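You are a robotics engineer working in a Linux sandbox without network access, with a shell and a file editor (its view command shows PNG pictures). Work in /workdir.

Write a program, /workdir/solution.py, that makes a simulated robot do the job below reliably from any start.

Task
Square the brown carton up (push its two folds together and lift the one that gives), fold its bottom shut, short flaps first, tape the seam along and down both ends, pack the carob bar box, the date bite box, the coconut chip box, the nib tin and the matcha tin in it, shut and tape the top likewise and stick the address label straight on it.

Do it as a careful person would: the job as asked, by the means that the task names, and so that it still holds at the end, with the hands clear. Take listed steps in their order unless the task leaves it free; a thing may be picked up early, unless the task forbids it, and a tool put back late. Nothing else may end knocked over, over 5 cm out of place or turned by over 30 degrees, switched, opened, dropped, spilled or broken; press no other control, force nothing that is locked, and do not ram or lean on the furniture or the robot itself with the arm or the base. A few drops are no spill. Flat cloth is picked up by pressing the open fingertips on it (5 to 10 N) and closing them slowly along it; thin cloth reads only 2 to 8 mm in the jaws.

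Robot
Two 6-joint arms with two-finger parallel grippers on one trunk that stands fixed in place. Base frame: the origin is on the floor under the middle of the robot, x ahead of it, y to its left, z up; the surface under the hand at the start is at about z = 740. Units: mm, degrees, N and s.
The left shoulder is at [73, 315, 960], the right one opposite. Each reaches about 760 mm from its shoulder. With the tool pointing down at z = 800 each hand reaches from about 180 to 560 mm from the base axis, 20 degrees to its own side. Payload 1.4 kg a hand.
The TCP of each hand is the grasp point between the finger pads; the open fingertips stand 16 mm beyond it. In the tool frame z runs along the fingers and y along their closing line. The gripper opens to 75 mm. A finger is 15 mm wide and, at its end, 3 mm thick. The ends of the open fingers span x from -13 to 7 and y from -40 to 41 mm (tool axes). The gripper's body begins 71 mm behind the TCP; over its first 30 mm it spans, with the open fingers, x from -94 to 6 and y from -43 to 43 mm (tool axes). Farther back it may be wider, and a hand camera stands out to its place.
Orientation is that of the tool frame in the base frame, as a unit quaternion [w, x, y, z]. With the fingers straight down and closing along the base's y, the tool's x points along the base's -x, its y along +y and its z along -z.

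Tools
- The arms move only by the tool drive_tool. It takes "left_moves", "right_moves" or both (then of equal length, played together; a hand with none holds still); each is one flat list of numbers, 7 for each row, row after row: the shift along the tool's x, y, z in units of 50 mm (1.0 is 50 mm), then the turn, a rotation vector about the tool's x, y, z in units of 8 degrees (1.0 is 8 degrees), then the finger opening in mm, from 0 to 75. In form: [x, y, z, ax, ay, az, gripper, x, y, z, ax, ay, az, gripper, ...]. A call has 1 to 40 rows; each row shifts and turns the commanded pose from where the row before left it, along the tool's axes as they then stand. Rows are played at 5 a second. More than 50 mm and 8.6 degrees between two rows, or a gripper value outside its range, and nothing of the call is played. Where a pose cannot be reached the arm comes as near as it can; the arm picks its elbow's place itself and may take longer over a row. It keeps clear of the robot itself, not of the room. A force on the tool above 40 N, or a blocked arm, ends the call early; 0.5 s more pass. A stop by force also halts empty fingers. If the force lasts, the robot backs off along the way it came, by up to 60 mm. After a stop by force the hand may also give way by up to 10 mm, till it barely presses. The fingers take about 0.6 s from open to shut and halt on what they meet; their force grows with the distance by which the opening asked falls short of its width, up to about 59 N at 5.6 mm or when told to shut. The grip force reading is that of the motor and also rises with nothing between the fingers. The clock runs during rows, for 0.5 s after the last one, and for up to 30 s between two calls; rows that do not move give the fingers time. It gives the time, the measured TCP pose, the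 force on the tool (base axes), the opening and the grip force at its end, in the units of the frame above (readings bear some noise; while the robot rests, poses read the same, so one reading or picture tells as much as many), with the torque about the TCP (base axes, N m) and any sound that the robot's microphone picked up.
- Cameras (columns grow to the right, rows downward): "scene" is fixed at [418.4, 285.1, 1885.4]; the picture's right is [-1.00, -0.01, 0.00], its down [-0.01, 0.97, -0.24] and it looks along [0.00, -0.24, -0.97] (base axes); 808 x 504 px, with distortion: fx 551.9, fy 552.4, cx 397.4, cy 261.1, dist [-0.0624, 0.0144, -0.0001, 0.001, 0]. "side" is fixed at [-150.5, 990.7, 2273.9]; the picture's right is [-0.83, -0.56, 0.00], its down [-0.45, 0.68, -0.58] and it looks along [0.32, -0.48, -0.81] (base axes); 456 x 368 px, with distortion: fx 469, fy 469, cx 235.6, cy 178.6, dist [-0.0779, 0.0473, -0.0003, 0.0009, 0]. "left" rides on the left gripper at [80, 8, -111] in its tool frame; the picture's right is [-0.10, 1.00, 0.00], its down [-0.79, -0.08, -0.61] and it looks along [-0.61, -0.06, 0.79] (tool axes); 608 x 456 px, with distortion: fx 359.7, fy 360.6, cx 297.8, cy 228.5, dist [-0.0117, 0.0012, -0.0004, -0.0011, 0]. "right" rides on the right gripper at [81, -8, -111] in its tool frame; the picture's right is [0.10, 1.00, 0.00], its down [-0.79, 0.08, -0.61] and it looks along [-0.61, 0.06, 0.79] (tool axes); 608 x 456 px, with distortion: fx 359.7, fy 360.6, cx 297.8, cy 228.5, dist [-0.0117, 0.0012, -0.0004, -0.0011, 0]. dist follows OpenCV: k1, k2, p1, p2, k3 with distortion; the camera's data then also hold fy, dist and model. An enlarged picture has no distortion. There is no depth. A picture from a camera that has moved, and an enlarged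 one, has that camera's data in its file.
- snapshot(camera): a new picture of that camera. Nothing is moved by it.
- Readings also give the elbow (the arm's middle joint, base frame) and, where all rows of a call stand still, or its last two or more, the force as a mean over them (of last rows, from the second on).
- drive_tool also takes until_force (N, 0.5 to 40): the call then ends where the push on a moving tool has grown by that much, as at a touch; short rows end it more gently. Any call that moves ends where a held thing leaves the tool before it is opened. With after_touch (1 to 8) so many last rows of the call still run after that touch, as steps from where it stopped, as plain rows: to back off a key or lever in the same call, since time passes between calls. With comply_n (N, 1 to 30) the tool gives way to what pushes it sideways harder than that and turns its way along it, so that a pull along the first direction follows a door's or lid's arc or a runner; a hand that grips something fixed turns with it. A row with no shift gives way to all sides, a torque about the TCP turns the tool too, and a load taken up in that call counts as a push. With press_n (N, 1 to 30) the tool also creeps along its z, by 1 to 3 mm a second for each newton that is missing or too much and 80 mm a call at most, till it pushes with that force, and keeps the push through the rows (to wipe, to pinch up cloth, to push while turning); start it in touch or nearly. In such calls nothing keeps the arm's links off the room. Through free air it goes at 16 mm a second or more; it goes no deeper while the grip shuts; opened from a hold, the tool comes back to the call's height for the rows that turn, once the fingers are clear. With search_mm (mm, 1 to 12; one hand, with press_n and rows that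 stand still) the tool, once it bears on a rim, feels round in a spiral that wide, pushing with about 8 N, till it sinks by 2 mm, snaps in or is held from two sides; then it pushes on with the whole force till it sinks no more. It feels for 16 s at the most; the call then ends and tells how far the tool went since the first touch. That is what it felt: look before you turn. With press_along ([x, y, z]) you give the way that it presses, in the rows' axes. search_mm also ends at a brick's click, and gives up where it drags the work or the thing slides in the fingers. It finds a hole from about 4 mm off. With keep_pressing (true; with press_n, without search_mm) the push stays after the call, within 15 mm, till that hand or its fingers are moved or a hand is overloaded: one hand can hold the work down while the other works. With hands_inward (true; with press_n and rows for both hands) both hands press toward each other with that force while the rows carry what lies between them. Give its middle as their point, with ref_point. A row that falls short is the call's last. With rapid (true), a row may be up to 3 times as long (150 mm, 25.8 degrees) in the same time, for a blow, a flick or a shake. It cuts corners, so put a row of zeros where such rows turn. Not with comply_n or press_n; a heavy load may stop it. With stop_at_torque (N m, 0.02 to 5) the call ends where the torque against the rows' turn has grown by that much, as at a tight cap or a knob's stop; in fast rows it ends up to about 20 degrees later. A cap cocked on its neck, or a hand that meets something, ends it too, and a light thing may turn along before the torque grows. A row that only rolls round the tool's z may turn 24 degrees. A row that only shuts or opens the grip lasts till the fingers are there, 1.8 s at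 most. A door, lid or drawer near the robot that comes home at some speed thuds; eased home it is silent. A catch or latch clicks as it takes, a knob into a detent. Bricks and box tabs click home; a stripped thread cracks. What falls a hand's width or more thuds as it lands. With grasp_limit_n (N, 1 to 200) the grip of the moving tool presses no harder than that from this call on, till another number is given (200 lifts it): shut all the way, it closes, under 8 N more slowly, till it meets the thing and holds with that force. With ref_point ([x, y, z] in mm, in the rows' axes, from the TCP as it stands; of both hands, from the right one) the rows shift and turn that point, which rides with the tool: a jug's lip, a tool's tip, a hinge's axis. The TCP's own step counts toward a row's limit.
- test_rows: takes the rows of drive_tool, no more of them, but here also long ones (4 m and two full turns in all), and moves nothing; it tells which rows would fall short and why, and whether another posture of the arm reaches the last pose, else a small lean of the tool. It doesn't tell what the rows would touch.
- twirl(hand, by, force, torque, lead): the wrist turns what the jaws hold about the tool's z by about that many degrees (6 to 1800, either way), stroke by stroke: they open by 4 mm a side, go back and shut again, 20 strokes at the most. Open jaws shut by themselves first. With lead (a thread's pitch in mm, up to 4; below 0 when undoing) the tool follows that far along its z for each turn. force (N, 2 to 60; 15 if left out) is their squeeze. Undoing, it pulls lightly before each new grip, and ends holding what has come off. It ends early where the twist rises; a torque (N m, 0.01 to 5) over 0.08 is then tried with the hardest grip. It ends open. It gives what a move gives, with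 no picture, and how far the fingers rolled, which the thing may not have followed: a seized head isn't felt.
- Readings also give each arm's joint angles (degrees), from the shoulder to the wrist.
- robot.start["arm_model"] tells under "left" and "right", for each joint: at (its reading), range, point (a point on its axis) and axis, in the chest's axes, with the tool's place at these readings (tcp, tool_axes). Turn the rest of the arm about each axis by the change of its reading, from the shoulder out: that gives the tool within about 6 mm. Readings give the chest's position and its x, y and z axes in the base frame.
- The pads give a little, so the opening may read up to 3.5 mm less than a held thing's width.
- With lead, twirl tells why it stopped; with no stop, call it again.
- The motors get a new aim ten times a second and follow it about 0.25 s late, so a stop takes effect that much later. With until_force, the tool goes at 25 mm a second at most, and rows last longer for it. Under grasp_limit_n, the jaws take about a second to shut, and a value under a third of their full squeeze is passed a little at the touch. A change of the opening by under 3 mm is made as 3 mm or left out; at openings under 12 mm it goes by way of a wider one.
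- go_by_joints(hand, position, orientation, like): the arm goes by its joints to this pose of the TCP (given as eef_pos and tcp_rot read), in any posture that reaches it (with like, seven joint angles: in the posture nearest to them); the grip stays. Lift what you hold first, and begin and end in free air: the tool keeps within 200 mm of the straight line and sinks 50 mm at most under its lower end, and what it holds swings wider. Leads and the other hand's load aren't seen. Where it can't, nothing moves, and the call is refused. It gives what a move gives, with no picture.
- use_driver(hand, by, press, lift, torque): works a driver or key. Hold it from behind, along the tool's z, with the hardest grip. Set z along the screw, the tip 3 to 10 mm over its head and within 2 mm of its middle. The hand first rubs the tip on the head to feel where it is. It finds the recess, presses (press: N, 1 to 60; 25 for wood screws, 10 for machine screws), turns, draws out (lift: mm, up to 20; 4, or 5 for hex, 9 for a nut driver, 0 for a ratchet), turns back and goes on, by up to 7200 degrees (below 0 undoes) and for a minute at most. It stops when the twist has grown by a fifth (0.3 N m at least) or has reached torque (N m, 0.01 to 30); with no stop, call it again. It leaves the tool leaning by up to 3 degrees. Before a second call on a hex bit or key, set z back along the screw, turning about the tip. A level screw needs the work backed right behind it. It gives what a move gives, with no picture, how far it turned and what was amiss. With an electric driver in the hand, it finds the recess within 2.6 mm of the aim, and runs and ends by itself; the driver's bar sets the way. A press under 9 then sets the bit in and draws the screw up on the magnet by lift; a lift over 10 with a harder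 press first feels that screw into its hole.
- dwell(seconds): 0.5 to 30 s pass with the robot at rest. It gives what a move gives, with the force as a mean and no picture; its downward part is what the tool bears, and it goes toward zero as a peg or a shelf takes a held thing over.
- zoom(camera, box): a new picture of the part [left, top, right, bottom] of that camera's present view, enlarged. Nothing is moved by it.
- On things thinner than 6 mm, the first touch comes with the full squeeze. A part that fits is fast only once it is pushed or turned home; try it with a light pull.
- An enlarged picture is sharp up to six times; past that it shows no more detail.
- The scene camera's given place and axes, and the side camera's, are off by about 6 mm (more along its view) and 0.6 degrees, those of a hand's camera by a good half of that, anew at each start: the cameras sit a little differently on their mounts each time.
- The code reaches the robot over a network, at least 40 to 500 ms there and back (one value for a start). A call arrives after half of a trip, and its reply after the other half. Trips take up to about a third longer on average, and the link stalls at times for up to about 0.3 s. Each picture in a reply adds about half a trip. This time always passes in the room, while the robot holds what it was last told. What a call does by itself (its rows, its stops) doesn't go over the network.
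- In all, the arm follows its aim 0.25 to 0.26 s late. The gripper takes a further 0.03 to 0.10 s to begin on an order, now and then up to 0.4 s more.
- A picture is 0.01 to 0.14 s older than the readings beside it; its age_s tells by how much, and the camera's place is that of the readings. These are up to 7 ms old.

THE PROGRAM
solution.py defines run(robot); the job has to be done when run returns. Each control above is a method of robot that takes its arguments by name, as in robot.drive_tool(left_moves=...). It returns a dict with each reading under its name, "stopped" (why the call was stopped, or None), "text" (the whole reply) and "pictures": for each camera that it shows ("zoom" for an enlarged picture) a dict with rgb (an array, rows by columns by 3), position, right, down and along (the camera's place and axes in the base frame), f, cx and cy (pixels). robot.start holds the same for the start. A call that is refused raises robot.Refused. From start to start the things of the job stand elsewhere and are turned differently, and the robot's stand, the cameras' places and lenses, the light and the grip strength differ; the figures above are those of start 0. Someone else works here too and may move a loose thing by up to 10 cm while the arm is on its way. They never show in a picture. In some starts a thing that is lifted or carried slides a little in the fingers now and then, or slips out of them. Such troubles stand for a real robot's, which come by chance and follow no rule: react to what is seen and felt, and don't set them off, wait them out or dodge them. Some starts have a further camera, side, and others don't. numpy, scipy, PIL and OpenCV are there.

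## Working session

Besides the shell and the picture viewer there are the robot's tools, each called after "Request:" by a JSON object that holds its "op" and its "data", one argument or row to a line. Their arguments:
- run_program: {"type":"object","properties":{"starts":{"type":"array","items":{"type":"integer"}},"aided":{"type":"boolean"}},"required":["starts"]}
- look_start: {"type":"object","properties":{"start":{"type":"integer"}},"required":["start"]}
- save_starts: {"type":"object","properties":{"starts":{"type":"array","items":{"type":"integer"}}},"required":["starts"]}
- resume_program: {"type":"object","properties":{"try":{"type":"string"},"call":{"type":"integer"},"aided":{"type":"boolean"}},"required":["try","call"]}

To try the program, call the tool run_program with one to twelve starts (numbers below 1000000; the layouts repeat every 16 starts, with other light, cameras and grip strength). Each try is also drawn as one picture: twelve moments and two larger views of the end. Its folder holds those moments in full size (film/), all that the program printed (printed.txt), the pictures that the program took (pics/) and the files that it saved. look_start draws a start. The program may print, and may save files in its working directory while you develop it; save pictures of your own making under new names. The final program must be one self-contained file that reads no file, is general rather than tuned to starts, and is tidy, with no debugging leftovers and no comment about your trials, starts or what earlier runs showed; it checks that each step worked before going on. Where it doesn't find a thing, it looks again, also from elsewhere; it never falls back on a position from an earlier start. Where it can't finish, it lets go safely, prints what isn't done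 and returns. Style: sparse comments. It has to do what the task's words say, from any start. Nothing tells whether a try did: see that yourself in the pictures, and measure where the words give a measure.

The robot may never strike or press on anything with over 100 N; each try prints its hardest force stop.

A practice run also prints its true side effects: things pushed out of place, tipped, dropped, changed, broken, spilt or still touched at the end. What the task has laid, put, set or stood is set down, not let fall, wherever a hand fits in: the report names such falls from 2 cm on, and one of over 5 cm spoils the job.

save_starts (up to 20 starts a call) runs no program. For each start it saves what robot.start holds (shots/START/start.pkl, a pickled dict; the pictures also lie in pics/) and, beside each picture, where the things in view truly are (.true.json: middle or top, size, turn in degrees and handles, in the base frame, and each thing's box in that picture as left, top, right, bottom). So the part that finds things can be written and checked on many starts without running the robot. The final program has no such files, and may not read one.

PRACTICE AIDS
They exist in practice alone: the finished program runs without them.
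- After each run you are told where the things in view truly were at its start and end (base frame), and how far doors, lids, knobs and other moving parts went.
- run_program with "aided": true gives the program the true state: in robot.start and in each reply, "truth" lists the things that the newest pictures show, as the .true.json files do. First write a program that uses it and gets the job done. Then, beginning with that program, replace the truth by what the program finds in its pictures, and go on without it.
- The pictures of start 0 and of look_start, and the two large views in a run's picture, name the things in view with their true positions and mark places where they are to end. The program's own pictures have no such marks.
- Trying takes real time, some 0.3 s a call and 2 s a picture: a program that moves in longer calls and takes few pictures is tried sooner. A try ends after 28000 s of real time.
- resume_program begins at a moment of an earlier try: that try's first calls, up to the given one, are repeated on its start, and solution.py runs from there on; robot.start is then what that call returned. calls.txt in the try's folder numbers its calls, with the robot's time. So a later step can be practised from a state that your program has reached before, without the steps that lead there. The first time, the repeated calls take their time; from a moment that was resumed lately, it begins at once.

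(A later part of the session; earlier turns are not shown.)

View /workdir/pics/m.png

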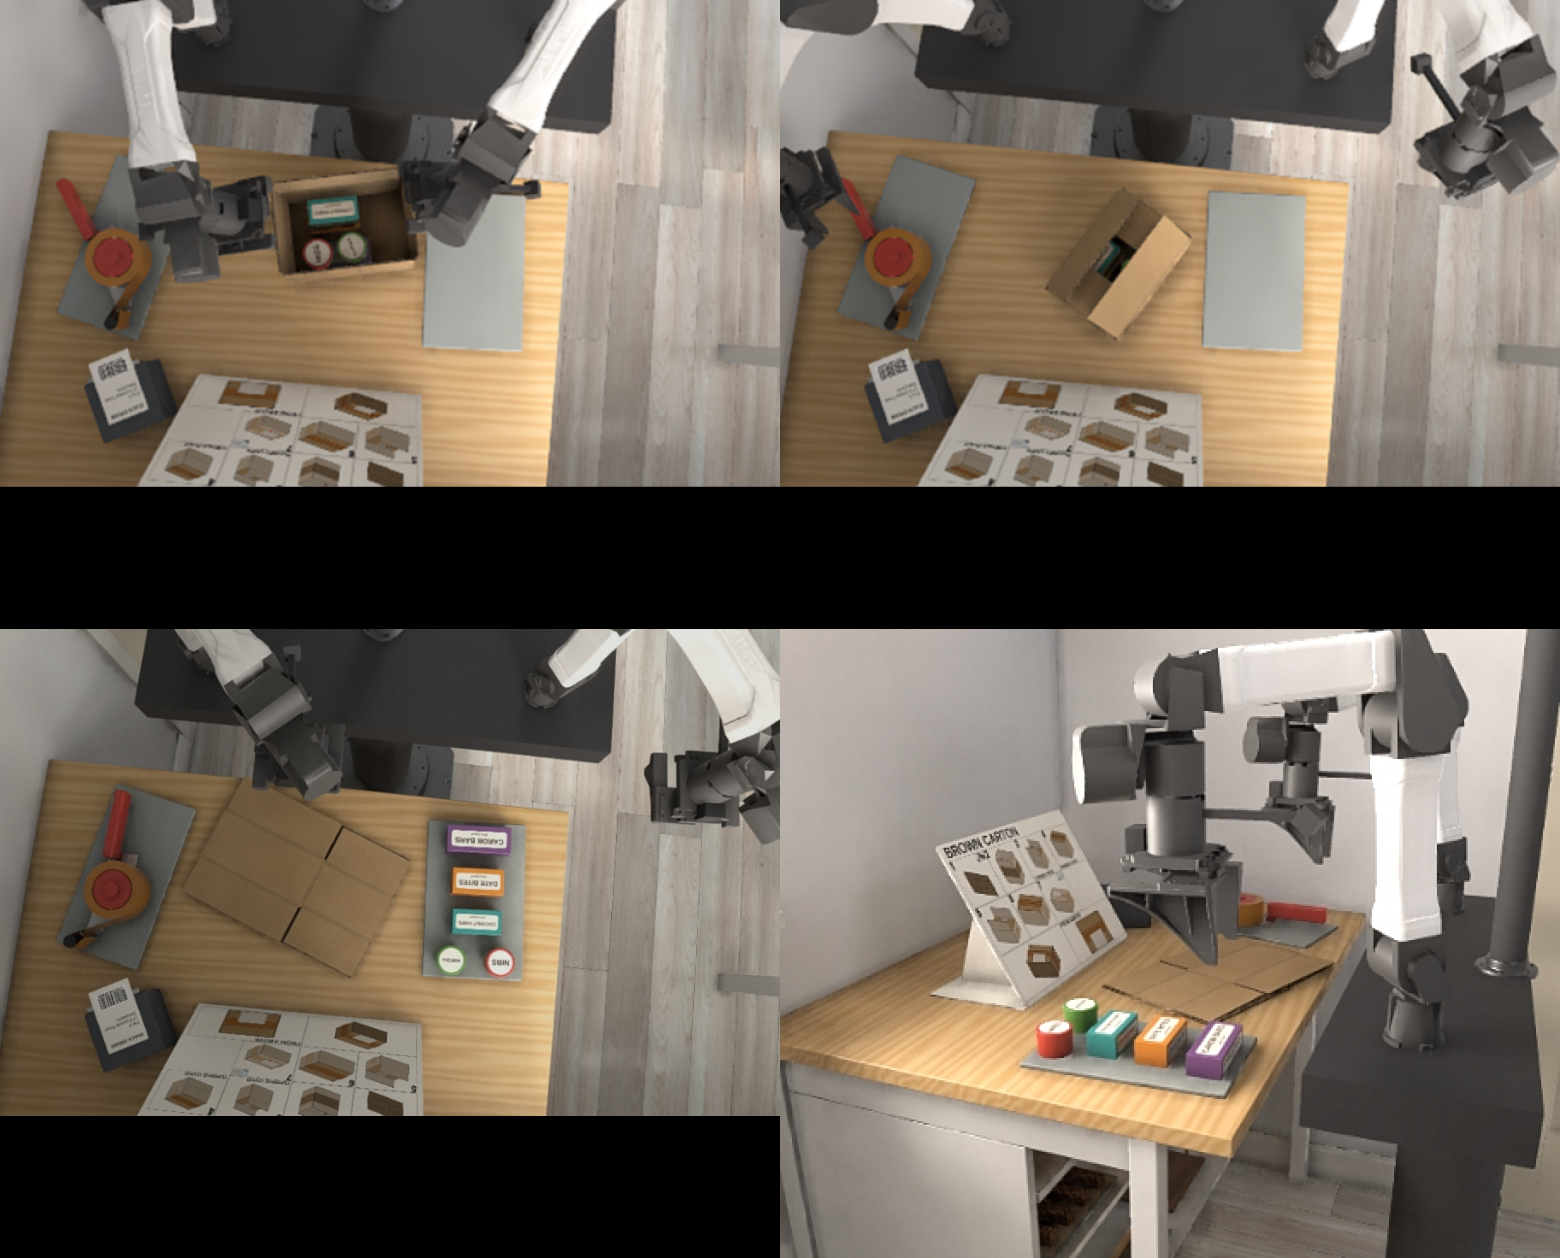

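```bash
cd /workdir && ls && wc -l src/*.py && cat src/d_steps.py
```

```text
batch.sh
build.py
dev
ends.py
lg.sh
mont.py
p.sh
pics
rooms
runs
shots
solution.py
src
src_old1
src_old2
src_old3
src_old4
start0
top.py
  175 src/a_geometry.py
  186 src/b_arms.py
  232 src/c1_view.py
  482 src/c2_eyes.py
  856 src/d_steps.py
 1931 total


FOLD_AT = Place(388, -8, 13)  # both hands reach the short flaps here
TAPE_AT = Place(445, -20, 60)  # here the gun passes the holding arm
ROLLER, ROLL = V(141.5, -50.5, 0), V(37, 8.5, 0)  # in the gun's frame
GUN_Z = 37
TURN_GRIP, TAPE_GRIP = V(-52, -17.5, 0), V(-38, -17.5, 0)
TURN_HAND, TAPE_HAND = ry(-18) @ DOWN, ry(-10) @ DOWN @ rz(180)
CLAMP_HAND = {"left": rz(210) @ ry(-60) @ DOWN @ rz(-45), "right": rz(15) @ ry(-55) @ DOWN @ rz(100)}
# Where each good goes in the carton (across, along, underside), and the hand's pitch as it takes and leaves it
STOW = {"carob bar box": (33, -30, 8, 14, 14), "date bite box": (-33, -30, 8, 14, 14),
        "coconut chip box": (-31, -28, 44, 14, 14), "nib tin": (31, -57, 40, 20, 24), "matcha tin": (31, 1, 40, 16, 5)}
LABEL_HAND, LABEL_X = ry(-63) @ DOWN @ rz(-90), -29
PAD = 7  # from a fingertip's middle to what it touches
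FLAP_END = 90, 60  # place and pitch of a pinch that keeps the hand clear of the other flaps
FOLDED = 33  # a flap that has been folded springs back no farther
HOLD = 21  # N with which the left hand keeps the carton down


def along_seam(pitch, lean=0):
    """Fingers closing across the seam, pointing away from its near end and, by lean, to the near side."""
    return rz(-90) @ rx(-lean) @ ry(-pitch) @ DOWN


def on_flap(half, angle, r, off):
    """Outward and upward place of a point that stands off a flap's outer face."""
    a = rad(angle)
    return half - r * np.sin(a) + off * np.cos(a), r * np.cos(a) + off * np.sin(a)


class Job:
    def __init__(self, robot):
        self.arms = Arms(robot)
        self.eyes = Eyes(self.arms)
        self.top, self.flaps = TALL, np.zeros(4)
        self.gun = self.board_home = None

    def survey(self):
        eyes = self.eyes
        eyes.clear_the_view()
        self.arms.park()
        self.box = eyes.first_flat()
        for _ in range(3):
            learnt = all(eyes.calibrate(h, self.box) for h in SIDE)
            self.box, before = eyes.flat(self.box), self.box
            if learnt and self.box.near(before, 3, 1):
                break
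        else:
            raise Trouble("the hands' cameras did not see the carton well")
        self.room = Room(eyes.look("scene"), self.box)
        walls = rim((-80, 80), (-114, 114))
        self.fold_at = self.room.nearest(FOLD_AT, walls)
        self.tape_at = self.room.nearest(TAPE_AT, np.vstack([walls, rim((-25, 25), (-195, 0))]))
        self.gun = self.gun_home = eyes.gun(eyes.gun(Place(400, -400, 0), 330))
        self.label = eyes.label(eyes.label(Place(*self.gun.origin[:2] + V(180, 0), 0), 330))
        self.goods, near = {}, Place(400, 200, 90)
        for name in GOODS:
            near = self.goods[name] = eyes.good(name, eyes.good(name, near, 300 if len(self.goods) == 0 else 220), 20)
        self.note("places", self.fold_at, self.tape_at, self.arms.rest["left"][0], self.arms.rest["right"][0])

    def withdraw(self):
        """Lets go of the carton and takes the hands out of the way."""
        arms = self.arms
        arms.untrim()
        for h in SIDE:
            p, R = arms.pose(h)
            if np.linalg.norm(p - arms.rest[h][0]) > 60:
                with suppress(Trouble):
                    arms.go(h, (p, R, max(arms.grip[h], 30)), push=FREE[h], speed=99, spin=20, hold=3)
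                    back = p - 55 * R[:, 2] + 15 * UP
                    arms.go(h, (back, R, None), (V(*back[:2], max(back[2], TABLE + self.top + 95)), R, None), speed=15, hold=0)
        arms.park()

    def attempt(self, action, *arguments):
        """Tells whether the action ran to its end; if it did not, the hands are taken away."""
        try:
            action(*arguments)
            return True
        except Trouble as trouble:
            self.note("FAILED", action.__name__, str(trouble)[:90])
            self.withdraw()
            return False

    def see_box(self, guess=None, flaps=None):
        """The flaps are taken to stand as expected, or else as they last did."""
        likely = [self.flaps] if flaps is None else [V(*flaps), self.flaps]
        self.box, self.shear, self.flaps = self.eyes.box(guess or self.box, self.top, likely)

    def slide(self, start, end):
        """Slides the flat carton's middle from start to end under the fingertips of both hands."""
        arms = self.arms

        def tips(k, up):
            frame, pair = start.towards(end, k), {}
            for h, s in SIDE.items():
                p = frame.origin + rz((k - 0.5) * (end.yaw - start.yaw)) @ V(0, s * 95, 9 + up)
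                far = p - shoulder(h)
                R = rz(heading(far)) @ ry(-np.interp(np.hypot(*far[:2]), [400, 540], [12, 26])) @ DOWN
                pair[h] = (p - 16 * R[:, 2], R, 0)
            return pair

        arms.move(**both(tips(0, 110)), by_joints=True, hold=0)
        arms.move(**both(tips(0, 25)), hold=0)
        arms.move(**both(tips(0, 3)), speed=6, hold=0)
        arms.move(push={h: -4 * UP for h in SIDE})
        way = {h: tips(1, 0)[h][0] - tips(0, 0)[h][0] for h in SIDE}
        push = {h: 3 * w / max(np.linalg.norm(w), 10) - 3.5 * UP for h, w in way.items()}
        arms.move(**both(*[tips(k, 3) for k in np.linspace(0, 1, 7)[1:]]), speed=7, push=push, hold=3)
        for _ in range(2):
            self.note("slide lag", *[arms.aim[h][0] - arms.pose(h)[0] for h in SIDE])
            for h in SIDE:
                arms.trim(h, [UP], 0.8)
            arms.move(push=push)
        self.note("slide lag", *[arms.aim[h][0] - arms.pose(h)[0] for h in SIDE])
        arms.untrim()
        arms.move(push=FREE)
        arms.move(**both(tips(1, 25), tips(1, 110)), speed=20, hold=0)
        arms.park()

    def shove_board(self, by):
        """Pushes the gun's board sideways with two spread fingertips."""
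        arms, s = self.arms, np.sign(by)

        def tips(y, z):
            return self.board.tip(0, y - s * (85 + PAD), z, rz(-90 * s) @ DOWN, 70)

        arms.go("right", tips(-18 * s, 110), by_joints=True, hold=0)
        arms.go("right", tips(-18 * s, 20), speed=15)
        arms.settle("right")
        arms.go("right", tips(-18 * s, -2), speed=4)
        arms.go("right", tips(by, -2), speed=4, push=6 * s * self.board.axes[:, 1], ramp=6)
        for _ in range(2):
            arms.trim("right", [UP])
            arms.go("right")
        arms.untrim("right")
        arms.go("right", tips(by - 20 * s, 8), tips(by - 20 * s, 110), speed=10, hold=0, push=FREE["right"])
        arms.park("right")

    def move_board(self, goal):
        for _ in range(5):
            self.board = self.eyes.board(self.board)
            by = self.board.local(goal.origin)[1]
            if abs(by) < 9:
                self.gun = self.eyes.gun(self.board.moved(yaw=10))
                return
            self.attempt(self.shove_board, by)
            self.board = self.board.moved(y=0.7 * by)
        raise Trouble("the tape gun's board would not move")

    def make_room(self):
        if self.board_home:
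            raise Trouble("there is no room to square the carton")
        self.board = self.board_home = self.eyes.board(self.gun.moved(yaw=-10))
        self.move_board(self.board.moved(y=-70))
        self.box = self.eyes.flat(self.box)
        self.room = Room(self.eyes.look("scene"), self.box)

    def board_back(self):
        if self.board_home:
            self.move_board(self.board_home)

    def lay_out(self):
        """Slides the flat carton to where it can be squared. If it is cramped, the gun's board makes way."""
        for _ in range(12):
            middle = self.box.moved(y=-75)
            if self.room.slack(middle.numbers()) >= 0:
                return
            end = self.room.next_slide(middle)
            if end is None:
                self.make_room()
                continue
            self.note("slide", end.moved(y=75))
            self.attempt(self.slide, middle, end)
            self.box = self.eyes.flat(middle.towards(end, 0.7).moved(y=75), 60)
        raise Trouble("the flat carton would not slide into place")

    def raise_fold(self, lean, rise, force):
        """Pushes the folds together and swings the one that rises over, a little past square."""
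        arms, flat = self.arms, self.box
        C = flat.axes

        def folds(gap, z):
            return {"left": flat.tip(0, 115 + gap, z[0], rx(-22) @ rz(25) @ ry(-10) @ DOWN, 0),
                    "right": flat.tip(0, -265 - gap, z[1], rx(-lean) @ rz(-25 * (lean < 0)) @ ry(-10) @ DOWN, 0)}

        def squeeze(left, down, right):
            return {"left": C @ V(0, -left, -down), "right": C @ V(0, right, 0)}

        def backstop(t):
            k = np.clip((t - 24) / 48, 0, 1)
            return flat.tip(0, 115, floor[0], rx(-22 - 13 * k) @ rz(25 - 25 * k) @ ry(-10) @ DOWN)

        def lifter(t):
            slant = np.interp(t, [39, 72, 102], [8, 20, 12])
            over = rx(-max(slant, t - 90)) @ UP * np.clip((t - 15) * 0.7, 0, 20)
            return flat.tip(*V(0, -113, floor[1]) + rx(-t) @ V(0, -150, 0) - over, rx(-slant) @ ry(-10 - t / 9) @ DOWN)

        def swing(start, end, force, hold=0):
            ts = np.linspace(start, end, abs(end - start) // 3 + 1)[1:]
            diagonal = unit(V(0, 220 + 150 * np.cos(rad(end)), -150 * np.sin(rad(end))))
            arms.move(left=[backstop(t) for t in ts], right=[lifter(t) for t in ts], hold=hold,
                      push={"left": C @ V(0, -0.7 * force, -5), "right": force * C @ diagonal})

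        arms.move(**both(folds(12, (150, 150))), by_joints=True, hold=0)
        arms.move(**both(folds(12, (22, 22))))
        arms.move(**both(folds(12, (-3, -3))), speed=4)
        floor = V(*[arms.tip(h)[2] - TABLE for h in SIDE])
        z = floor + V(0, rise)
        arms.move(**both(folds(12, z)), speed=3)
        arms.move(**both(folds(0, z)), speed=4, push=squeeze(4, 3, 3))
        arms.move(hold=3, push=squeeze(12, 6, 13))
        self.note("folds", floor, *[flat.local(arms.tip(h)) for h in SIDE])
        if np.linalg.norm(arms.tip("left") - arms.tip("right")) < 352:
            raise Trouble("a finger slipped over the fold")
        arms.move(**both(folds(0, z + V(0, 8))), speed=2, hold=3, ramp=6, push=squeeze(0.86 * force, 0.37 * force, force))
        self.note("squeezed", *[flat.local(arms.tip(h)) for h in SIDE], *[arms.now[h + "_wrist_force"] for h in SIDE])
        arms.go("right", folds(-3, z + V(0, 32))["right"], speed=3, hold=0)
        swing(15, 24, 10)
        swing(24, 51, 4)
        swing(51, 72, 3, 2)
        self.note("lag", (arms.aim["right"][0] - arms.pose("right")[0]) @ C)
        lag = (arms.aim["right"][0] - arms.pose("right")[0]) @ C[:, 1]
        if lag > 32:
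            swing(72, 15, 3)
        if not 0 < lag < 32:
            raise Trouble("the fold did not rise")
        swing(72, 114, 4)
        arms.shift("right", C @ V(0, 44, -32), speed=6)
        arms.dwell(12)
        self.note("over", *[flat.local(arms.tip(h)) for h in SIDE])
        p, stop = arms.aim["right"][0], backstop(114)[0]
        arms.go("right", (p + C @ V(0, -110, 50), None, None), (p + C @ V(0, -210, 60), None, None),
                speed=12, hold=0, push=FREE["right"])
        arms.move(push=FREE)
        arms.move(left=[(stop + C @ V(0, 20, 30), None, None), (stop + C @ V(0, 70, 170), None, None)],
                  right=[(p + C @ V(0, -220, 115), None, None)], hold=0)
        arms.park()

    def square(self):
        for way in ((-12, 5, 28), (-12, 4, 33), (10, 0, 30), (-12, 6, 35), (-12, 3, 30), (10, 1, 35), (-12, 7, 33), (-12, 5, 38)):
            self.lay_out()
            if self.attempt(self.raise_fold, *way):
                with suppress(Trouble):
                    self.box, angle = self.eyes.tube(self.box)
                    if abs(angle - 90) < 18:
                        break
            self.box = self.eyes.flat(self.box, 60)
        else:
            raise Trouble("the carton would not open")
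        self.board_back()

    def shut_on(self, hand, what, least, most, limit=200):
        self.arms.fingers(hand, 0, hold=3 if limit == 200 else 5, grasp_limit_n=limit)
        self.note(what, self.arms.width(hand))
        if not least < self.arms.width(hand) < most:
            raise Trouble(f"the {hand} hand missed the {what}")

    def swing_up(self, goal):
        """Lifts the lying carton by its upper bottom flap and stands it bottom up."""
        arms, tube = self.arms, self.box

        def hand(pitch):
            return ry(-pitch) @ DOWN @ rz(-90)

        def holding(x, z):
            return goal.tip(*V(x, 0, z) - 35 * hand(20)[:, 2], hand(20))

        A = hand(45)
        inward, across = A[:, 2], unit(V(1, 0, 1))
        edge = V(-125.5, 0, 155) + 40 * inward + 20 * across
        arms.go("right", tube.tip(*edge - 90 * inward + 40 * UP, A, 75), by_joints=True, hold=0)
        arms.go("right", tube.tip(*edge - 60 * inward, A), tube.tip(*edge, A), speed=15)
        arms.go("right", tube.tip(*edge + 72 * across, A), speed=12, hold=0)
        self.shut_on("right", "flap", 1.2, 8)
        arms.go("right", holding(-65, 245), speed=14, spin=4)
        arms.go("right", *[holding(228 * np.sin(rad(a)) - 75, 228 * np.cos(rad(a))) for a in (10, 20, 30, 41)], speed=12)
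        arms.fingers("right", 75)
        arms.shift("right", 10 * UP - 75 * arms.aim["right"][1][:, 2])
        arms.park()

    def stand(self):
        goal = self.fold_at.moved(x=5, y=-5, yaw=-2)
        for _ in range(4):
            done = self.attempt(self.swing_up, goal)
            if not done:
                with suppress(Trouble):
                    self.box = self.eyes.tube(self.box)[0]
                    continue
            with suppress(Trouble):
                return self.see_box(goal)
            self.box = self.eyes.tube(self.box)[0]
        raise Trouble("the carton would not stand up")

    def pinch(self, place, y, pitch, lean, r, opening=None):
        """The left hand's fingers astride the far long flap, r from its crease."""
        return place.tip(*V(76.7, y, self.top - 2) + ry(-lean) @ V(0, 0, r), along_seam(pitch, -lean), opening)

    def take_flap(self, y, pitch, lean, r):
        arms = self.arms
        arms.go("left", self.pinch(self.box, y + 25, pitch, lean, 112, 62), by_joints=True, hold=0)
        arms.go("left", self.pinch(self.box, y, pitch, lean, r, 62 if lean < 30 else 36), speed=12)
        arms.settle("left")
        self.shut_on("left", "flap", 1.2, 8)

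    def tow(self, goal, *hold):
        self.arms.go("left", *[self.pinch(self.box.towards(goal, k), *hold) for k in (0.25, 0.5, 0.75, 1)], speed=8, spin=3)
        self.arms.settle("left")
        self.box = goal

    def leave_flap(self, y, pitch, lean, r):
        self.arms.fingers("left", 40)
< truncated lines 338-572 >
...-5, 6) * box.axes[:, 1]
        arms.move(right=path, push={"right": np.r_[push + 4 * UP, np.cross(lever / 1000, push)], "left": brace}, **options)
        if gain:
            arms.trim("right", [box.axes[:, contact]] if contact else [], gain, lever)
        self.note("roll", points[-1], force, "->", self.roller_at(), arms.width("right"), " ".join(arms.sounds))
        return self.roller_at()

    def run_tape(self):
        arms, roll = self.arms, self.roll
        del arms.sounds[:]
        arms.go("right", self.with_gun(-150, 30, 10), by_joints=True, hold=0, push=4 * UP)
        roll((-150, -10, 10), speed=15, gain=0.8)
        roll((-145, -45, 10), speed=10, gain=0.8)
        roll((-136, -67, 10), speed=6)
        loose = arms.offset["right"]
        y, z = roll((-122, -67, 10), force=(3, 0), contact=1, speed=4, hold=3)
        roll((y, -67, 10), force=(8, 0), contact=1)
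        for height in (-50, -33, -17):
            y, z = roll((y - 3, height, 10), force=(7.5, 0), contact=1, speed=4)
        wall, arms.offset["right"] = y - 4, loose
        for height in range(-9, 46, 6):
            y, z = roll((wall + np.clip(height + 5, 0, 10), height, 10), force=(1.5, 0), gain=0, speed=3)
            if y > wall + 10 and z > -5:
                break
        else:
            raise Trouble("the roller did not get over the near edge")
        y, top = roll((max(y, wall + 22), z + 2, 10), force=(1, 0), gain=0, speed=3, hold=0)
        y, top = roll((y + 8, 7, 10), force=(2, -7), contact=2, speed=3)
        for along, tilt in ((wall + 62, 6), (wall + 96, 0)):
            y, top = roll((along, top, tilt), force=(1, -7), contact=2, speed=6, spin=3)
        self.hold_aside()
        for along, tilt in ((-5, -10), (20, -22), (45, -35), (75, -50), (wall + 226, -57)):
            y, top = roll((along, top, tilt), force=(0, -7), contact=2, speed=6, spin=3)
        for along in wall + np.arange(233, 280, 6):
            y, z = roll((along, top - 2, -57), force=(0, -4), gain=0, speed=3)
            if z < top - 9:
                break
        else:
            raise Trouble("the roller did not get over the far edge")
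        y, z = roll((y - 2, top - 28, -57), force=(-3, -1), contact=1, speed=3)
        for depth in (34, 54, 74):
            y, z = roll((y + 3, top - depth, -57), force=(-7.5, 0), contact=1, speed=4)
        del arms.sounds[:]
        for tilt in (-50, -43, -36, -29, -22):
            roll((y + 4, top - 74, tilt), force=(-5, 0), gain=0, spin=3, hold=1)
            if "snap" in arms.sounds:
                break
        else:
            raise Trouble("the tape did not tear off")
        roll((y + 30, top - 66, tilt), (y + 30, top - 40, -25), gain=0, speed=12, hold=0)

    def holds_gun(self):
        return self.arms.grip["right"] == 0 and 17 < self.arms.width("right") < 27

    def leave_seam(self):
        """Takes the left hand off the carton and the gun, from wherever it is, back to its place."""
        arms, box = self.arms, self.box
        arms.untrim()
        if np.linalg.norm(arms.tip("left") - box.at(0, 0, self.top)) < 150:
            arms.shift("left", box.axes @ V(15, 0, 25), speed=6, hold=0, push=FREE["left"])
            arms.shift("left", box.axes @ V(40, 20, 30), hold=0)
        if not self.holds_gun():
            raise Trouble("the tape gun slipped out")
        y, z = self.roller_at()
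        if z < 50 and abs(y) < 180:
            away = np.sign(y) * max(abs(y), 150) if z < 10 else y
            arms.shift("right", box.axes @ V(0, away - y, max(0, min(10, z))), speed=8, hold=0, push=4 * UP)
            arms.shift("right", (70 - z) * UP, speed=12, hold=0)
        if y > -100:
            arms.go("right", self.with_gun(0, 85, -10), hold=0)
        arms.go("right", self.at_gun(self.gun, TAPE_GRIP, TAPE_HAND, 150), by_joints=True, hold=0, push=4 * UP)
        arms.park("left")
        self.lay_gun(self.gun, TAPE_GRIP, TAPE_HAND)

    def tape_seam(self):
        try:
            self.hold_shut()
            self.run_tape()
            return True
        except Trouble as trouble:
            self.note("FAILED", "run_tape", str(trouble)[:90])
            return False
        finally:
            self.attempt(self.leave_seam)

    def tape(self):
        for _ in range(3):
            self.place(self.tape_at, 25, 8)
            self.take_gun()
            taped = self.tape_seam() and self.eyes.taped(self.box, self.top)
            if taped:
                self.box = taped
                return
            self.see_box()
        raise Trouble("the tape did not hold")

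    def clamped(self, place, y, z, gap=-2):
        return {h: place.tip(s * (78.5 + gap), y, z, CLAMP_HAND[h], 0) for h, s in SIDE.items()}

    def clamp(self, y, z, force):
        """Holds the carton between the fingertips of both hands, on its long walls."""
        arms, box = self.arms, self.box
        arms.move(**both(self.clamped(box, y, z + 130, 50)), by_joints=True, hold=0)
        arms.move(**both(self.clamped(box, y, z + 15, 30)), speed=20, hold=0)
        arms.move(**both(self.clamped(box, y, z, 14)), speed=8)
        arms.settle(*SIDE, times=2)
        arms.move(**both(self.clamped(box, y, z)), speed=4, hold=0)
        arms.move(push={h: -s * force * box.axes[:, 0] for h, s in SIDE.items()}, ramp=4, hold=4)

    def unclamp(self, place, y, z):
        arms = self.arms
        arms.move(**both(self.clamped(place, y, z, 3)), push=FREE, ramp=4, hold=3)
        arms.untrim()
        arms.move(**both(self.clamped(place, y, z + 5, 28), self.clamped(place, y, z + 130, 50)), speed=15, hold=0)
        arms.park()

    def swing_round(self):
        """Lifts the carton off centre, so that it swings round, and sets it down on its taped end."""
        arms, box = self.arms, self.box
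        self.clamp(45, 88, 13)
        for y, z in ((55, 120), (80, 160), (110, 185), (130, 204), (125, 186), (90, 180), (45, 162), (10, 133), (-12, 98)):
            arms.move(**both(self.clamped(box, y, z)), speed=8, hold=1)
            for h in SIDE:
                arms.trim(h, [box.axes[:, 0]], 0.4)
        self.unclamp(box, -12, 98)

    def turn_over(self):
        for _ in range(3):
            done, self.top = self.attempt(self.swing_round), SHORT
            with suppress(Trouble):
                if done:
                    return self.see_box(self.box.moved(y=28), [0] * 4)
            self.box, self.top = self.eyes.taped(self.box, TALL), TALL
            if not self.box:
                break
        raise Trouble("the carton would not turn over")

    def above(self, name, z, opening=None):
        """The left hand's waypoint over a good. It leans away from the robot's stand and, high up, stays within reach."""
        good = self.goods[name]
        lean = np.clip((280 - good.origin[0]) / 4.5, 0, 15) * np.cos(rad(good.yaw))
        p, R, _ = good.tip(lean * max(z - 45, 0) / 60, 0, z, along_seam(STOW[name][3], lean) if z < 200 else along_seam(14))
        return self.drawn_in(p, R, opening) if z > 100 else (p, R, opening)

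    def drawn_in(self, p, R, opening=None):
        way = (shoulder("left") - p) * V(1, 1, 0)
        return next(((p + k * way, R, opening) for k in np.linspace(0, 0.4, 21) if ik("left", p + k * way, R)[1] > 3), (p, R, opening))

    def pick(self, name):
        arms, width = self.arms, GOODS[name][0][0]
        arms.go("left", self.above(name, 130, min(75, width + 20)), by_joints=True, hold=0)
        for _ in range(4):
            arms.go("left", self.above(name, 70), speed=15)
            arms.settle("left")
            before = self.goods[name]
            good = self.eyes.below("left", lambda view, guess, r: see_good(view, name, guess, r), before, 0.3)
            self.goods[name] = good
            if good.near(before, 7, 6):
                break
        arms.go("left", self.above(name, 21), speed=9)
        arms.settle("left")
        self.shut_on("left", name, width - 5, width + 6, 11)
        arms.untrim("left")
        arms.go("left", self.above(name, 70), speed=8, hold=0)
        arms.go("left", self.above(name, 215), speed=20, hold=0)

    def stow(self, name):
        arms, box = self.arms, self.box
        x, y, z, _, pitch = STOW[name]
        lean = -13 * np.sign(x)

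        def inside(k, up, opening=None):
            return box.tip(k * x, y + (1 - k) * (-26 - y) * 0.5, up, along_seam(pitch, k * lean), opening)

        arms.go("left", box.tip(0, -26, 215, along_seam(14)), by_joints=True, speed=20, spin=4)
        arms.settle("left")
        arms.go("left", inside(0.4, 135), inside(0.8, 105), speed=10, spin=4, hold=0)
        arms.go("left", inside(1, z + 48), speed=8, spin=4)
        arms.settle("left")
        arms.go("left", inside(1, z + 12), speed=6)
        self.note("stow", box.local(arms.tip("left")), arms.width("left"))
        if arms.width("left") < 30 or box.local(arms.tip("left"))[2] > z + 36:
            raise Trouble(f"the {name} did not go in")
        arms.fingers("left", arms.width("left") + 11)
        arms.untrim("left")
        arms.go("left", inside(1, z + 55), inside(0.7, 115), inside(0.3, 150), box.tip(0, -26, 205, along_seam(14)),
                speed=12, hold=0)

    def put_back(self, name):
        arms = self.arms
        arms.untrim("left")
        arms.go("left", self.drawn_in(V(*arms.pose("left")[0][:2], TABLE + 230), arms.aim["left"][1]), speed=12, hold=0)
        arms.go("left", self.above(name, 215), self.above(name, 70), speed=20, hold=0)
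        arms.go("left", self.above(name, 21), speed=6)
        arms.fingers("left", 75)

    def carry(self, name):
        try:
            self.pick(name)
            self.stow(name)
            self.arms.park("left")
        except Trouble:
            if self.arms.grip["left"] == 0 and abs(self.arms.width("left") - GOODS[name][0][0]) < 5:
                self.put_back(name)
            raise

    def pack(self):
        for name in GOODS:
            for _ in range(5):
                self.place(self.fold_at, 22, 7)
                self.goods[name] = self.eyes.good(name, self.goods[name])
                if np.all(np.abs(self.box.local(self.goods[name].origin)[:2]) < (75, 110)) or self.attempt(self.carry, name):
                    break
                self.see_box()
            else:
                raise Trouble(f"the {name} could not be packed")
        self.see_box()

    def peel_label(self):
        """Pinches the end that overhangs the feeder and peels the label off."""
        arms, label, A = self.arms, self.label, LABEL_HAND
        while ik("right", *label.tip(-42, 0, 77, A)[:2])[0][5] < -105:
            A = A @ rz(2)
        arms.go("right", label.tip(-130, 0, 170, A, 36), by_joints=True, hold=0)
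        arms.go("right", label.tip(-85, 0, 92, A), speed=15)
        arms.settle("right", times=2)
        if not self.eyes.below("right", see_label, label, 0.2).near(label, 30, 20):
            raise Trouble("the label is not where it was")
        arms.go("right", label.tip(-42, 0, 77, A), speed=8)
        arms.settle("right", times=2)
        arms.fingers("right", 0, hold=5, grasp_limit_n=200)
        arms.go("right", label.tip(-42, 0, 140, A), speed=5, hold=0)
        arms.go("right", label.tip(-80, 0, 215, A), speed=10)
        arms.untrim("right")
        arms.go("right", self.with_label(44, 50), by_joints=True, speed=20)
        if not self.eyes.label_gone(label):
            raise Trouble("the label stayed on the feeder")

    def take_label(self):
        for _ in range(4):
            self.label = self.eyes.label(self.label)
            if self.attempt(self.peel_label):
                return
        raise Trouble("the label would not come off the feeder")

    def with_label(self, angle, up):
        """Waypoint of the hand that holds the label by one end, at this angle above its other end on the carton."""
        return self.box.tip(LABEL_X, -57 + 98 * np.cos(rad(angle)), self.top + 98 * np.sin(rad(angle)) + up, rz(-90) @ LABEL_HAND)

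    def lay_label(self):
        """Lets the hanging end touch first and draws the label down flat behind it."""
        arms, arc, place, A = self.arms, self.with_label, self.box.moved(x=LABEL_X), rz(-90) @ LABEL_HAND
        arms.go("right", arc(44, 28), speed=8)
        arms.settle("right", times=2)
        for angle in (44, 32, 20, 10, 4):
            arms.go("right", arc(angle, 4), speed=5)
            arms.trim("right", gain=0.5)
        arms.go("right", arc(4, 8)[:2] + (10,), hold=4)
        arms.go("right", place.tip(0, 62, self.top + 16, A), speed=3, hold=0)
        arms.untrim()
        arms.go("right", place.tip(0, 100, self.top + 25, A), place.tip(0, 100, self.top + 70, A), speed=8, hold=0)
        arms.park("right")

    def press_label(self):
        arms, place, A = self.arms, self.box.moved(x=LABEL_X), along_seam(20)
        arms.go("left", place.tip(0, 0, self.top + 70, A, 54), by_joints=True, hold=0)
        arms.go("left", place.tip(0, 0, self.top + 25, A), speed=15)
        arms.settle("left")
        for opening in (54, 16):
            dabs = [place.tip(0, y, self.top + z, A, opening) for y in (0, -22, -44, 22, 44) for z in (20, -20, -20, 20)]
            arms.go("left", *dabs, speed=14)
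        arms.go("left", place.tip(0, 44, self.top + 70, A), hold=0)
        arms.park("left")

    def stick_label(self):
        self.take_label()
        self.lay_label()
        self.press_label()
        self.box = self.eyes.taped(self.box, self.top) or self.box
        label = self.eyes.label(self.box.moved(x=LABEL_X, yaw=90), 40, self.top)
        self.note("label", self.box.local(label.origin), wrap(label.yaw - self.box.yaw - 90, 180))
        if abs(wrap(label.yaw - self.box.yaw - 90, 180)) > 6:
            raise Trouble("the label is askew")

    def gun_back(self):
        for _ in range(4):
            self.see_gun()
            if self.gun.near(self.gun_home, 18, 10):
                return
            self.turn_gun(self.gun_home)
        raise Trouble("the tape gun would not go back")

    def give_up(self):
        for step in (self.withdraw, self.board_back, self.gun_back)[:3 if self.gun else 1]:
            with suppress(Trouble):
                step()


def run(robot):
    job = Job(robot)
    steps = [("look the table over", job.survey), ("square the carton", job.square), ("stand it bottom up", job.stand),
             ("fold the bottom", job.fold_flaps), ("tape the bottom", job.tape), ("turn it over", job.turn_over),
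             ("pack it", job.pack), ("fold the top", job.fold_flaps), ("tape the top", job.tape),
             ("put the tape gun back", job.gun_back), ("stick the label on straight", job.stick_label)]
    for i, (_, step) in enumerate(steps):
        try:
            step()
        except Trouble as trouble:
            print(f"Stopped, because {trouble}. Not done: {', '.join(name for name, _ in steps[i:])}.")
            return job.give_up()
    print("The carton is packed, taped and labelled.")
```

```bash
cd /workdir && sed -n 280,525p src/d_steps.py
```

```text
    def stand(self):
        goal = self.fold_at.moved(x=5, y=-5, yaw=-2)
        for _ in range(4):
            done = self.attempt(self.swing_up, goal)
            if not done:
                with suppress(Trouble):
                    self.box = self.eyes.tube(self.box)[0]
                    continue
            with suppress(Trouble):
                return self.see_box(goal)
            self.box = self.eyes.tube(self.box)[0]
        raise Trouble("the carton would not stand up")

    def pinch(self, place, y, pitch, lean, r, opening=None):
        """The left hand's fingers astride the far long flap, r from its crease."""
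        return place.tip(*V(76.7, y, self.top - 2) + ry(-lean) @ V(0, 0, r), along_seam(pitch, -lean), opening)

    def take_flap(self, y, pitch, lean, r):
        arms = self.arms
        arms.go("left", self.pinch(self.box, y + 25, pitch, lean, 112, 62), by_joints=True, hold=0)
        arms.go("left", self.pinch(self.box, y, pitch, lean, r, 62 if lean < 30 else 36), speed=12)
        arms.settle("left")
        self.shut_on("left", "flap", 1.2, 8)

    def tow(self, goal, *hold):
        self.arms.go("left", *[self.pinch(self.box.towards(goal, k), *hold) for k in (0.25, 0.5, 0.75, 1)], speed=8, spin=3)
        self.arms.settle("left")
        self.box = goal

    def leave_flap(self, y, pitch, lean, r):
        self.arms.fingers("left", 40)
        self.arms.untrim("left")
        self.arms.go("left", self.pinch(self.box, y + 25, pitch, lean, 112), speed=12, hold=0)

    def drag(self, goal):
        hold = (40, 35, self.flaps[0], 45) if self.flaps[2] < 40 else (*FLAP_END, self.flaps[0], 45)
        self.take_flap(*hold)
        self.tow(goal, *hold)
        self.leave_flap(*hold)
        self.arms.park("left")

    def place(self, goal, mm=15, degrees=5):
        """Moves the open carton by its far long flap."""
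        for i in range(4):
            if self.box.near(goal, mm + 4 * i, degrees + i):
                return
            self.attempt(self.drag, goal)
            self.see_box()
        if not self.box.near(goal, mm + 20, degrees + 6):
            raise Trouble("the carton would not move into place")

    def fold(self, fingers, half, hinge, end, start=0, brace=0):
        """Folds flaps inward under the given fingers, with a push that follows the angle and radius that they read.

        The other hand, if one folds alone, holds against it and presses down by brace. Gives the way back.
        """
        arms, box = self.arms, self.box
        out = {h: SIDE[h] * (V(0, 1, 0) if half > 100 else V(1, 0, 0)) for h in fingers}

        def radius(a):
            return np.interp(a, [30, 90], [58, 50])

        def tips(a, away=0, up=0):
            x, z = on_flap(half, a, radius(a), PAD)
            return {h: box.tip(*spot + out[h] * (x + away) + UP * (hinge + z + up), attitude, grip)
                    for h, (spot, attitude, grip) in fingers.items()}

        arms.move(**both(tips(start, 22, 50), hands=fingers), by_joints=True, hold=0)
        arms.move(**both(tips(start, 22), hands=fingers), speed=10)
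        arms.settle(*fingers)
        arms.move(**both(tips(start), hands=fingers), speed=10)
        force, angle, stalled = {h: V(2, 0) for h in fingers}, dict.fromkeys(fingers, start), 0
        while min(angle.values()) < end and stalled < 5:
            least = min(angle.values())
            goal = min(least + 14, end + 9)
            c, s = np.cos(rad(goal - 6)), np.sin(rad(goal - 6))
            push = {h: box.axes @ (f[0] * (-c * out[h] - s * UP) + f[1] * (c * UP - s * out[h])) for h, f in force.items()}
            push.update({h: -sum(push.values()) * V(0.7, 0.7, 0) - brace * UP for h in SIDE if h not in fingers})
            arms.move(**both(tips(goal), hands=fingers), speed=8, hold=1, ramp=2, push=push)
            for h in fingers:
                p = box.local(arms.tip(h)) - fingers[h][0]
                x, z = half - p @ out[h], p[2] - hinge
                r = np.hypot(x, z)
                angle[h] = deg(np.arctan2(x, z) + np.arcsin(min(1, PAD / r)))
                force[h] = np.clip(force[h] + V((goal - angle[h] - 3) * 0.22, (radius(angle[h]) - r) * 0.2), [1, -5], [20, 6])
            self.note("fold", goal, angle, force)
            stalled = stalled + 1 if min(angle.values()) < least + 1.5 else 0
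        return both(tips(end - 20, 0, 4), tips(45, 10, 20), tips(20, 10, 55), hands=fingers)

    def leave_folds(self, way_back):
        self.arms.untrim()
        self.arms.move(**way_back, speed=15, hold=0, push=FREE)
        self.arms.park()

    def fold_short(self):
        """Two spread fingertips on each flap also keep the walls square."""
        fingers = {h: (V(0, 0, 0), rz(90 - 90 * s) @ along_seam(27), 52) for h, s in SIDE.items()}
        self.leave_folds(self.fold(fingers, 111.7, self.top - 5.7, 97))

    def trap_short(self):
        """Presses the short flaps flat and, as they would spring back, bends the far long flap over their edges."""
        arms, box = self.arms, self.box

        def bridge(z):
            return box.tip(-14, 59, self.top + z, ry(-12) @ rz(6) @ along_seam(-39), 0)

        arms.go("right", bridge(105), by_joints=True, hold=0)
        arms.go("right", bridge(62), speed=15)
        arms.settle("right")
        arms.go("right", bridge(2), speed=8, push=-5 * UP, ramp=9)
        arms.settle("right")
        self.take_flap(*FLAP_END, self.flaps[0], 42)
        arms.go("left", *[self.pinch(box, *FLAP_END, lean, 42) for lean in (15, 28)], spin=4)
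        arms.untrim("right")
        arms.go("right", bridge(40), speed=12, hold=0, push=FREE["right"])
        arms.shift("right", box.axes @ V(-10, -50, 70), hold=0)
        arms.park("right")

    def crease_far(self):
        """Bends the far long flap so far that, let go, it keeps the short ones down."""
        def lean_to(*leans, hold=0):
            self.arms.go("left", *[self.pinch(self.box, *FLAP_END, lean, 42) for lean in leans], spin=4, hold=hold)

        self.trap_short()
        lean_to(40, 50)
        self.tow(self.tape_at, *FLAP_END, 50, 42)
        lean_to(60, 70, hold=20)
        lean_to(56, 42, 28, hold=2)
        self.leave_flap(*FLAP_END, 28, 42)
        self.arms.park("left")

    def fold_long(self):
        """The far flap goes first, against a brace on the near wall; pressed flat, it frees the near one of the short ones."""
        arms, (far, near) = self.arms, self.flaps[:2]

        def wall(away, up=0):
            return self.box.tip(-78.5 - PAD - away, 0, self.top - 28 + up, ry(-50) @ DOWN, 70)

        arms.go("right", wall(45, 70), by_joints=True, hold=0)
        arms.go("right", wall(18), speed=15)
        arms.settle("right")
        arms.go("right", wall(0), speed=6)
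        way_back = self.fold({"left": (V(0, 0, 0), along_seam(27, 25), 0)}, 76.7, self.top - 2, 81, far - 3)
        arms.move(push={"left": -16 * UP, "right": FREE["right"]})
        arms.untrim("right")
        arms.go("right", wall(25), wall(30, 70), speed=15, hold=0)
        way_back.update(self.fold({"right": (V(0, 0, 0), ry(-43) @ DOWN, 70)}, 76.7, self.top - 2, 81, near, 16))
        self.leave_folds(way_back)

    def fold_flaps(self):
        """Folds the short flaps, then the long ones, going by what the flaps are seen to do."""
        for _ in range(9):
            far, near, short = *self.flaps[:2], min(self.flaps[2:])
            if short < FOLDED < max(far, near):
                break
            if min(far, near) > FOLDED:
                return
            if short < FOLDED:
                place, action, outcome = self.fold_at, self.fold_short, [0, 0, 55, 55]
            elif far < 18:
                place, action, outcome = self.fold_at, self.crease_far, [30, near, 82, 86]
            else:
                place, action, outcome = self.tape_at, self.fold_long, [47, 47, 86, 86]
            self.place(place, 22, 8)
            self.attempt(action)
            self.see_box(flaps=outcome)
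        raise Trouble("the flaps would not stay folded")

    def at_gun(self, place, spot, attitude, up, grip=None):
        return place.at(*spot + UP * (GUN_Z + up)), place.axes @ attitude, grip

    def see_gun(self):
        """If someone has moved the gun, its home has moved with it."""
        left, self.gun = self.gun, self.eyes.gun(self.gun)
        if not self.gun.near(left, 22, 12):
            self.gun_home = self.gun.moved(*left.local(self.gun_home.origin)[:2], self.gun_home.yaw - left.yaw)

    def grasp_gun(self, spot, attitude, trust=0):
        """The hand's own view corrects the aim across the handle and, as far as it is trusted, along it."""
        arms = self.arms
        arms.go("right", self.at_gun(self.gun, spot, attitude, 120, 60), by_joints=True, spin=8, hold=0)
        arms.go("right", self.at_gun(self.gun, spot, attitude, 45))
        arms.settle("right")
        seen = self.eyes.below("right", see_gun, self.gun, 0.25)
        if not seen.near(self.gun, 40, 12):
            raise Trouble("the tape gun is not where it was")
        self.gun = self.gun.moved(*self.gun.local(seen.origin)[:2] * V(trust, 0.8), 0.5 * (seen.yaw - self.gun.yaw))
        arms.go("right", self.at_gun(self.gun, spot, attitude, 0), speed=8)
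        self.shut_on("right", "handle", 17, 27)
        arms.untrim("right")
        arms.go("right", self.at_gun(self.gun, spot, attitude, 24), speed=6, push=3.5 * UP)

    def lay_gun(self, place, spot, attitude):
        arms = self.arms
        arms.go("right", self.at_gun(place, spot, attitude, 24), speed=10, spin=5)
        arms.settle("right", times=2)
        arms.go("right", self.at_gun(place, spot, attitude, 0), speed=5, push=FREE["right"], ramp=9)
        arms.fingers("right", 60)
        arms.untrim("right")
        arms.go("right", self.at_gun(place, spot, attitude, 120), hold=0)
        arms.park("right")
        self.gun = self.eyes.gun(place)

    def turn_gun(self, goal):
        if self.attempt(self.grasp_gun, TURN_GRIP, TURN_HAND) and not self.attempt(self.lay_gun, goal, TURN_GRIP, TURN_HAND):
            self.gun = self.eyes.gun(goal, 100)

    def handy(self):
        """The gun turned about its roll just so far that the hand can take it the way that taping needs."""
        roll = self.gun.at(*ROLL)
        for turn in sorted(range(-176, 181, 4), key=abs):
            goal = Place(*(roll - rz(self.gun.yaw + turn) @ ROLL)[:2], self.gun.yaw + turn)
            twist = ik("right", *self.at_gun(goal, TAPE_GRIP, TAPE_HAND, 0)[:2])[0][5]
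            if 0 < twist < (107 if turn else 113):
                return goal
        raise Trouble("the tape gun lies out of reach")

    def take_gun(self):
        for _ in range(7):
            self.see_gun()
            goal = self.handy()
            if goal.yaw != self.gun.yaw:
                self.turn_gun(goal)
            elif self.attempt(self.lift_gun):
                return
        raise Trouble("the tape gun could not be picked up")

    def lift_gun(self):
        self.grasp_gun(TAPE_GRIP, TAPE_HAND, 0.7)
        self.arms.go("right", self.at_gun(self.gun, TAPE_GRIP, TAPE_HAND, 140), hold=0)

    def hold_shut(self):
        """Presses both long flaps down, one finger on each, beyond the middle of the seam."""
        arms, A = self.arms, along_seam(25)
        arms.go("left", self.box.tip(0, 57, self.top + 95, A, 70), by_joints=True, hold=0)
        arms.go("left", self.box.tip(0, 57, self.top + 55, A), speed=15)
        arms.settle("left")
        for up, share, opening in ((35, 0, 70), (22, 0.25, 62), (10, 0.5, 56), (0, 0.8, 54), (0, 1, 54)):
            arms.go("left", self.box.tip(0, 57, self.top + up, A, opening), speed=8, hold=1, ramp=2, push=-HOLD * share * UP)
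            arms.trim("left", [UP], 0.5)
        self.note("shut", self.box.local(arms.tip("left")) - self.top * UP)

    def hold_aside(self):
        arms, A = self.arms, along_seam(20, 22)
        arms.untrim("left")
```

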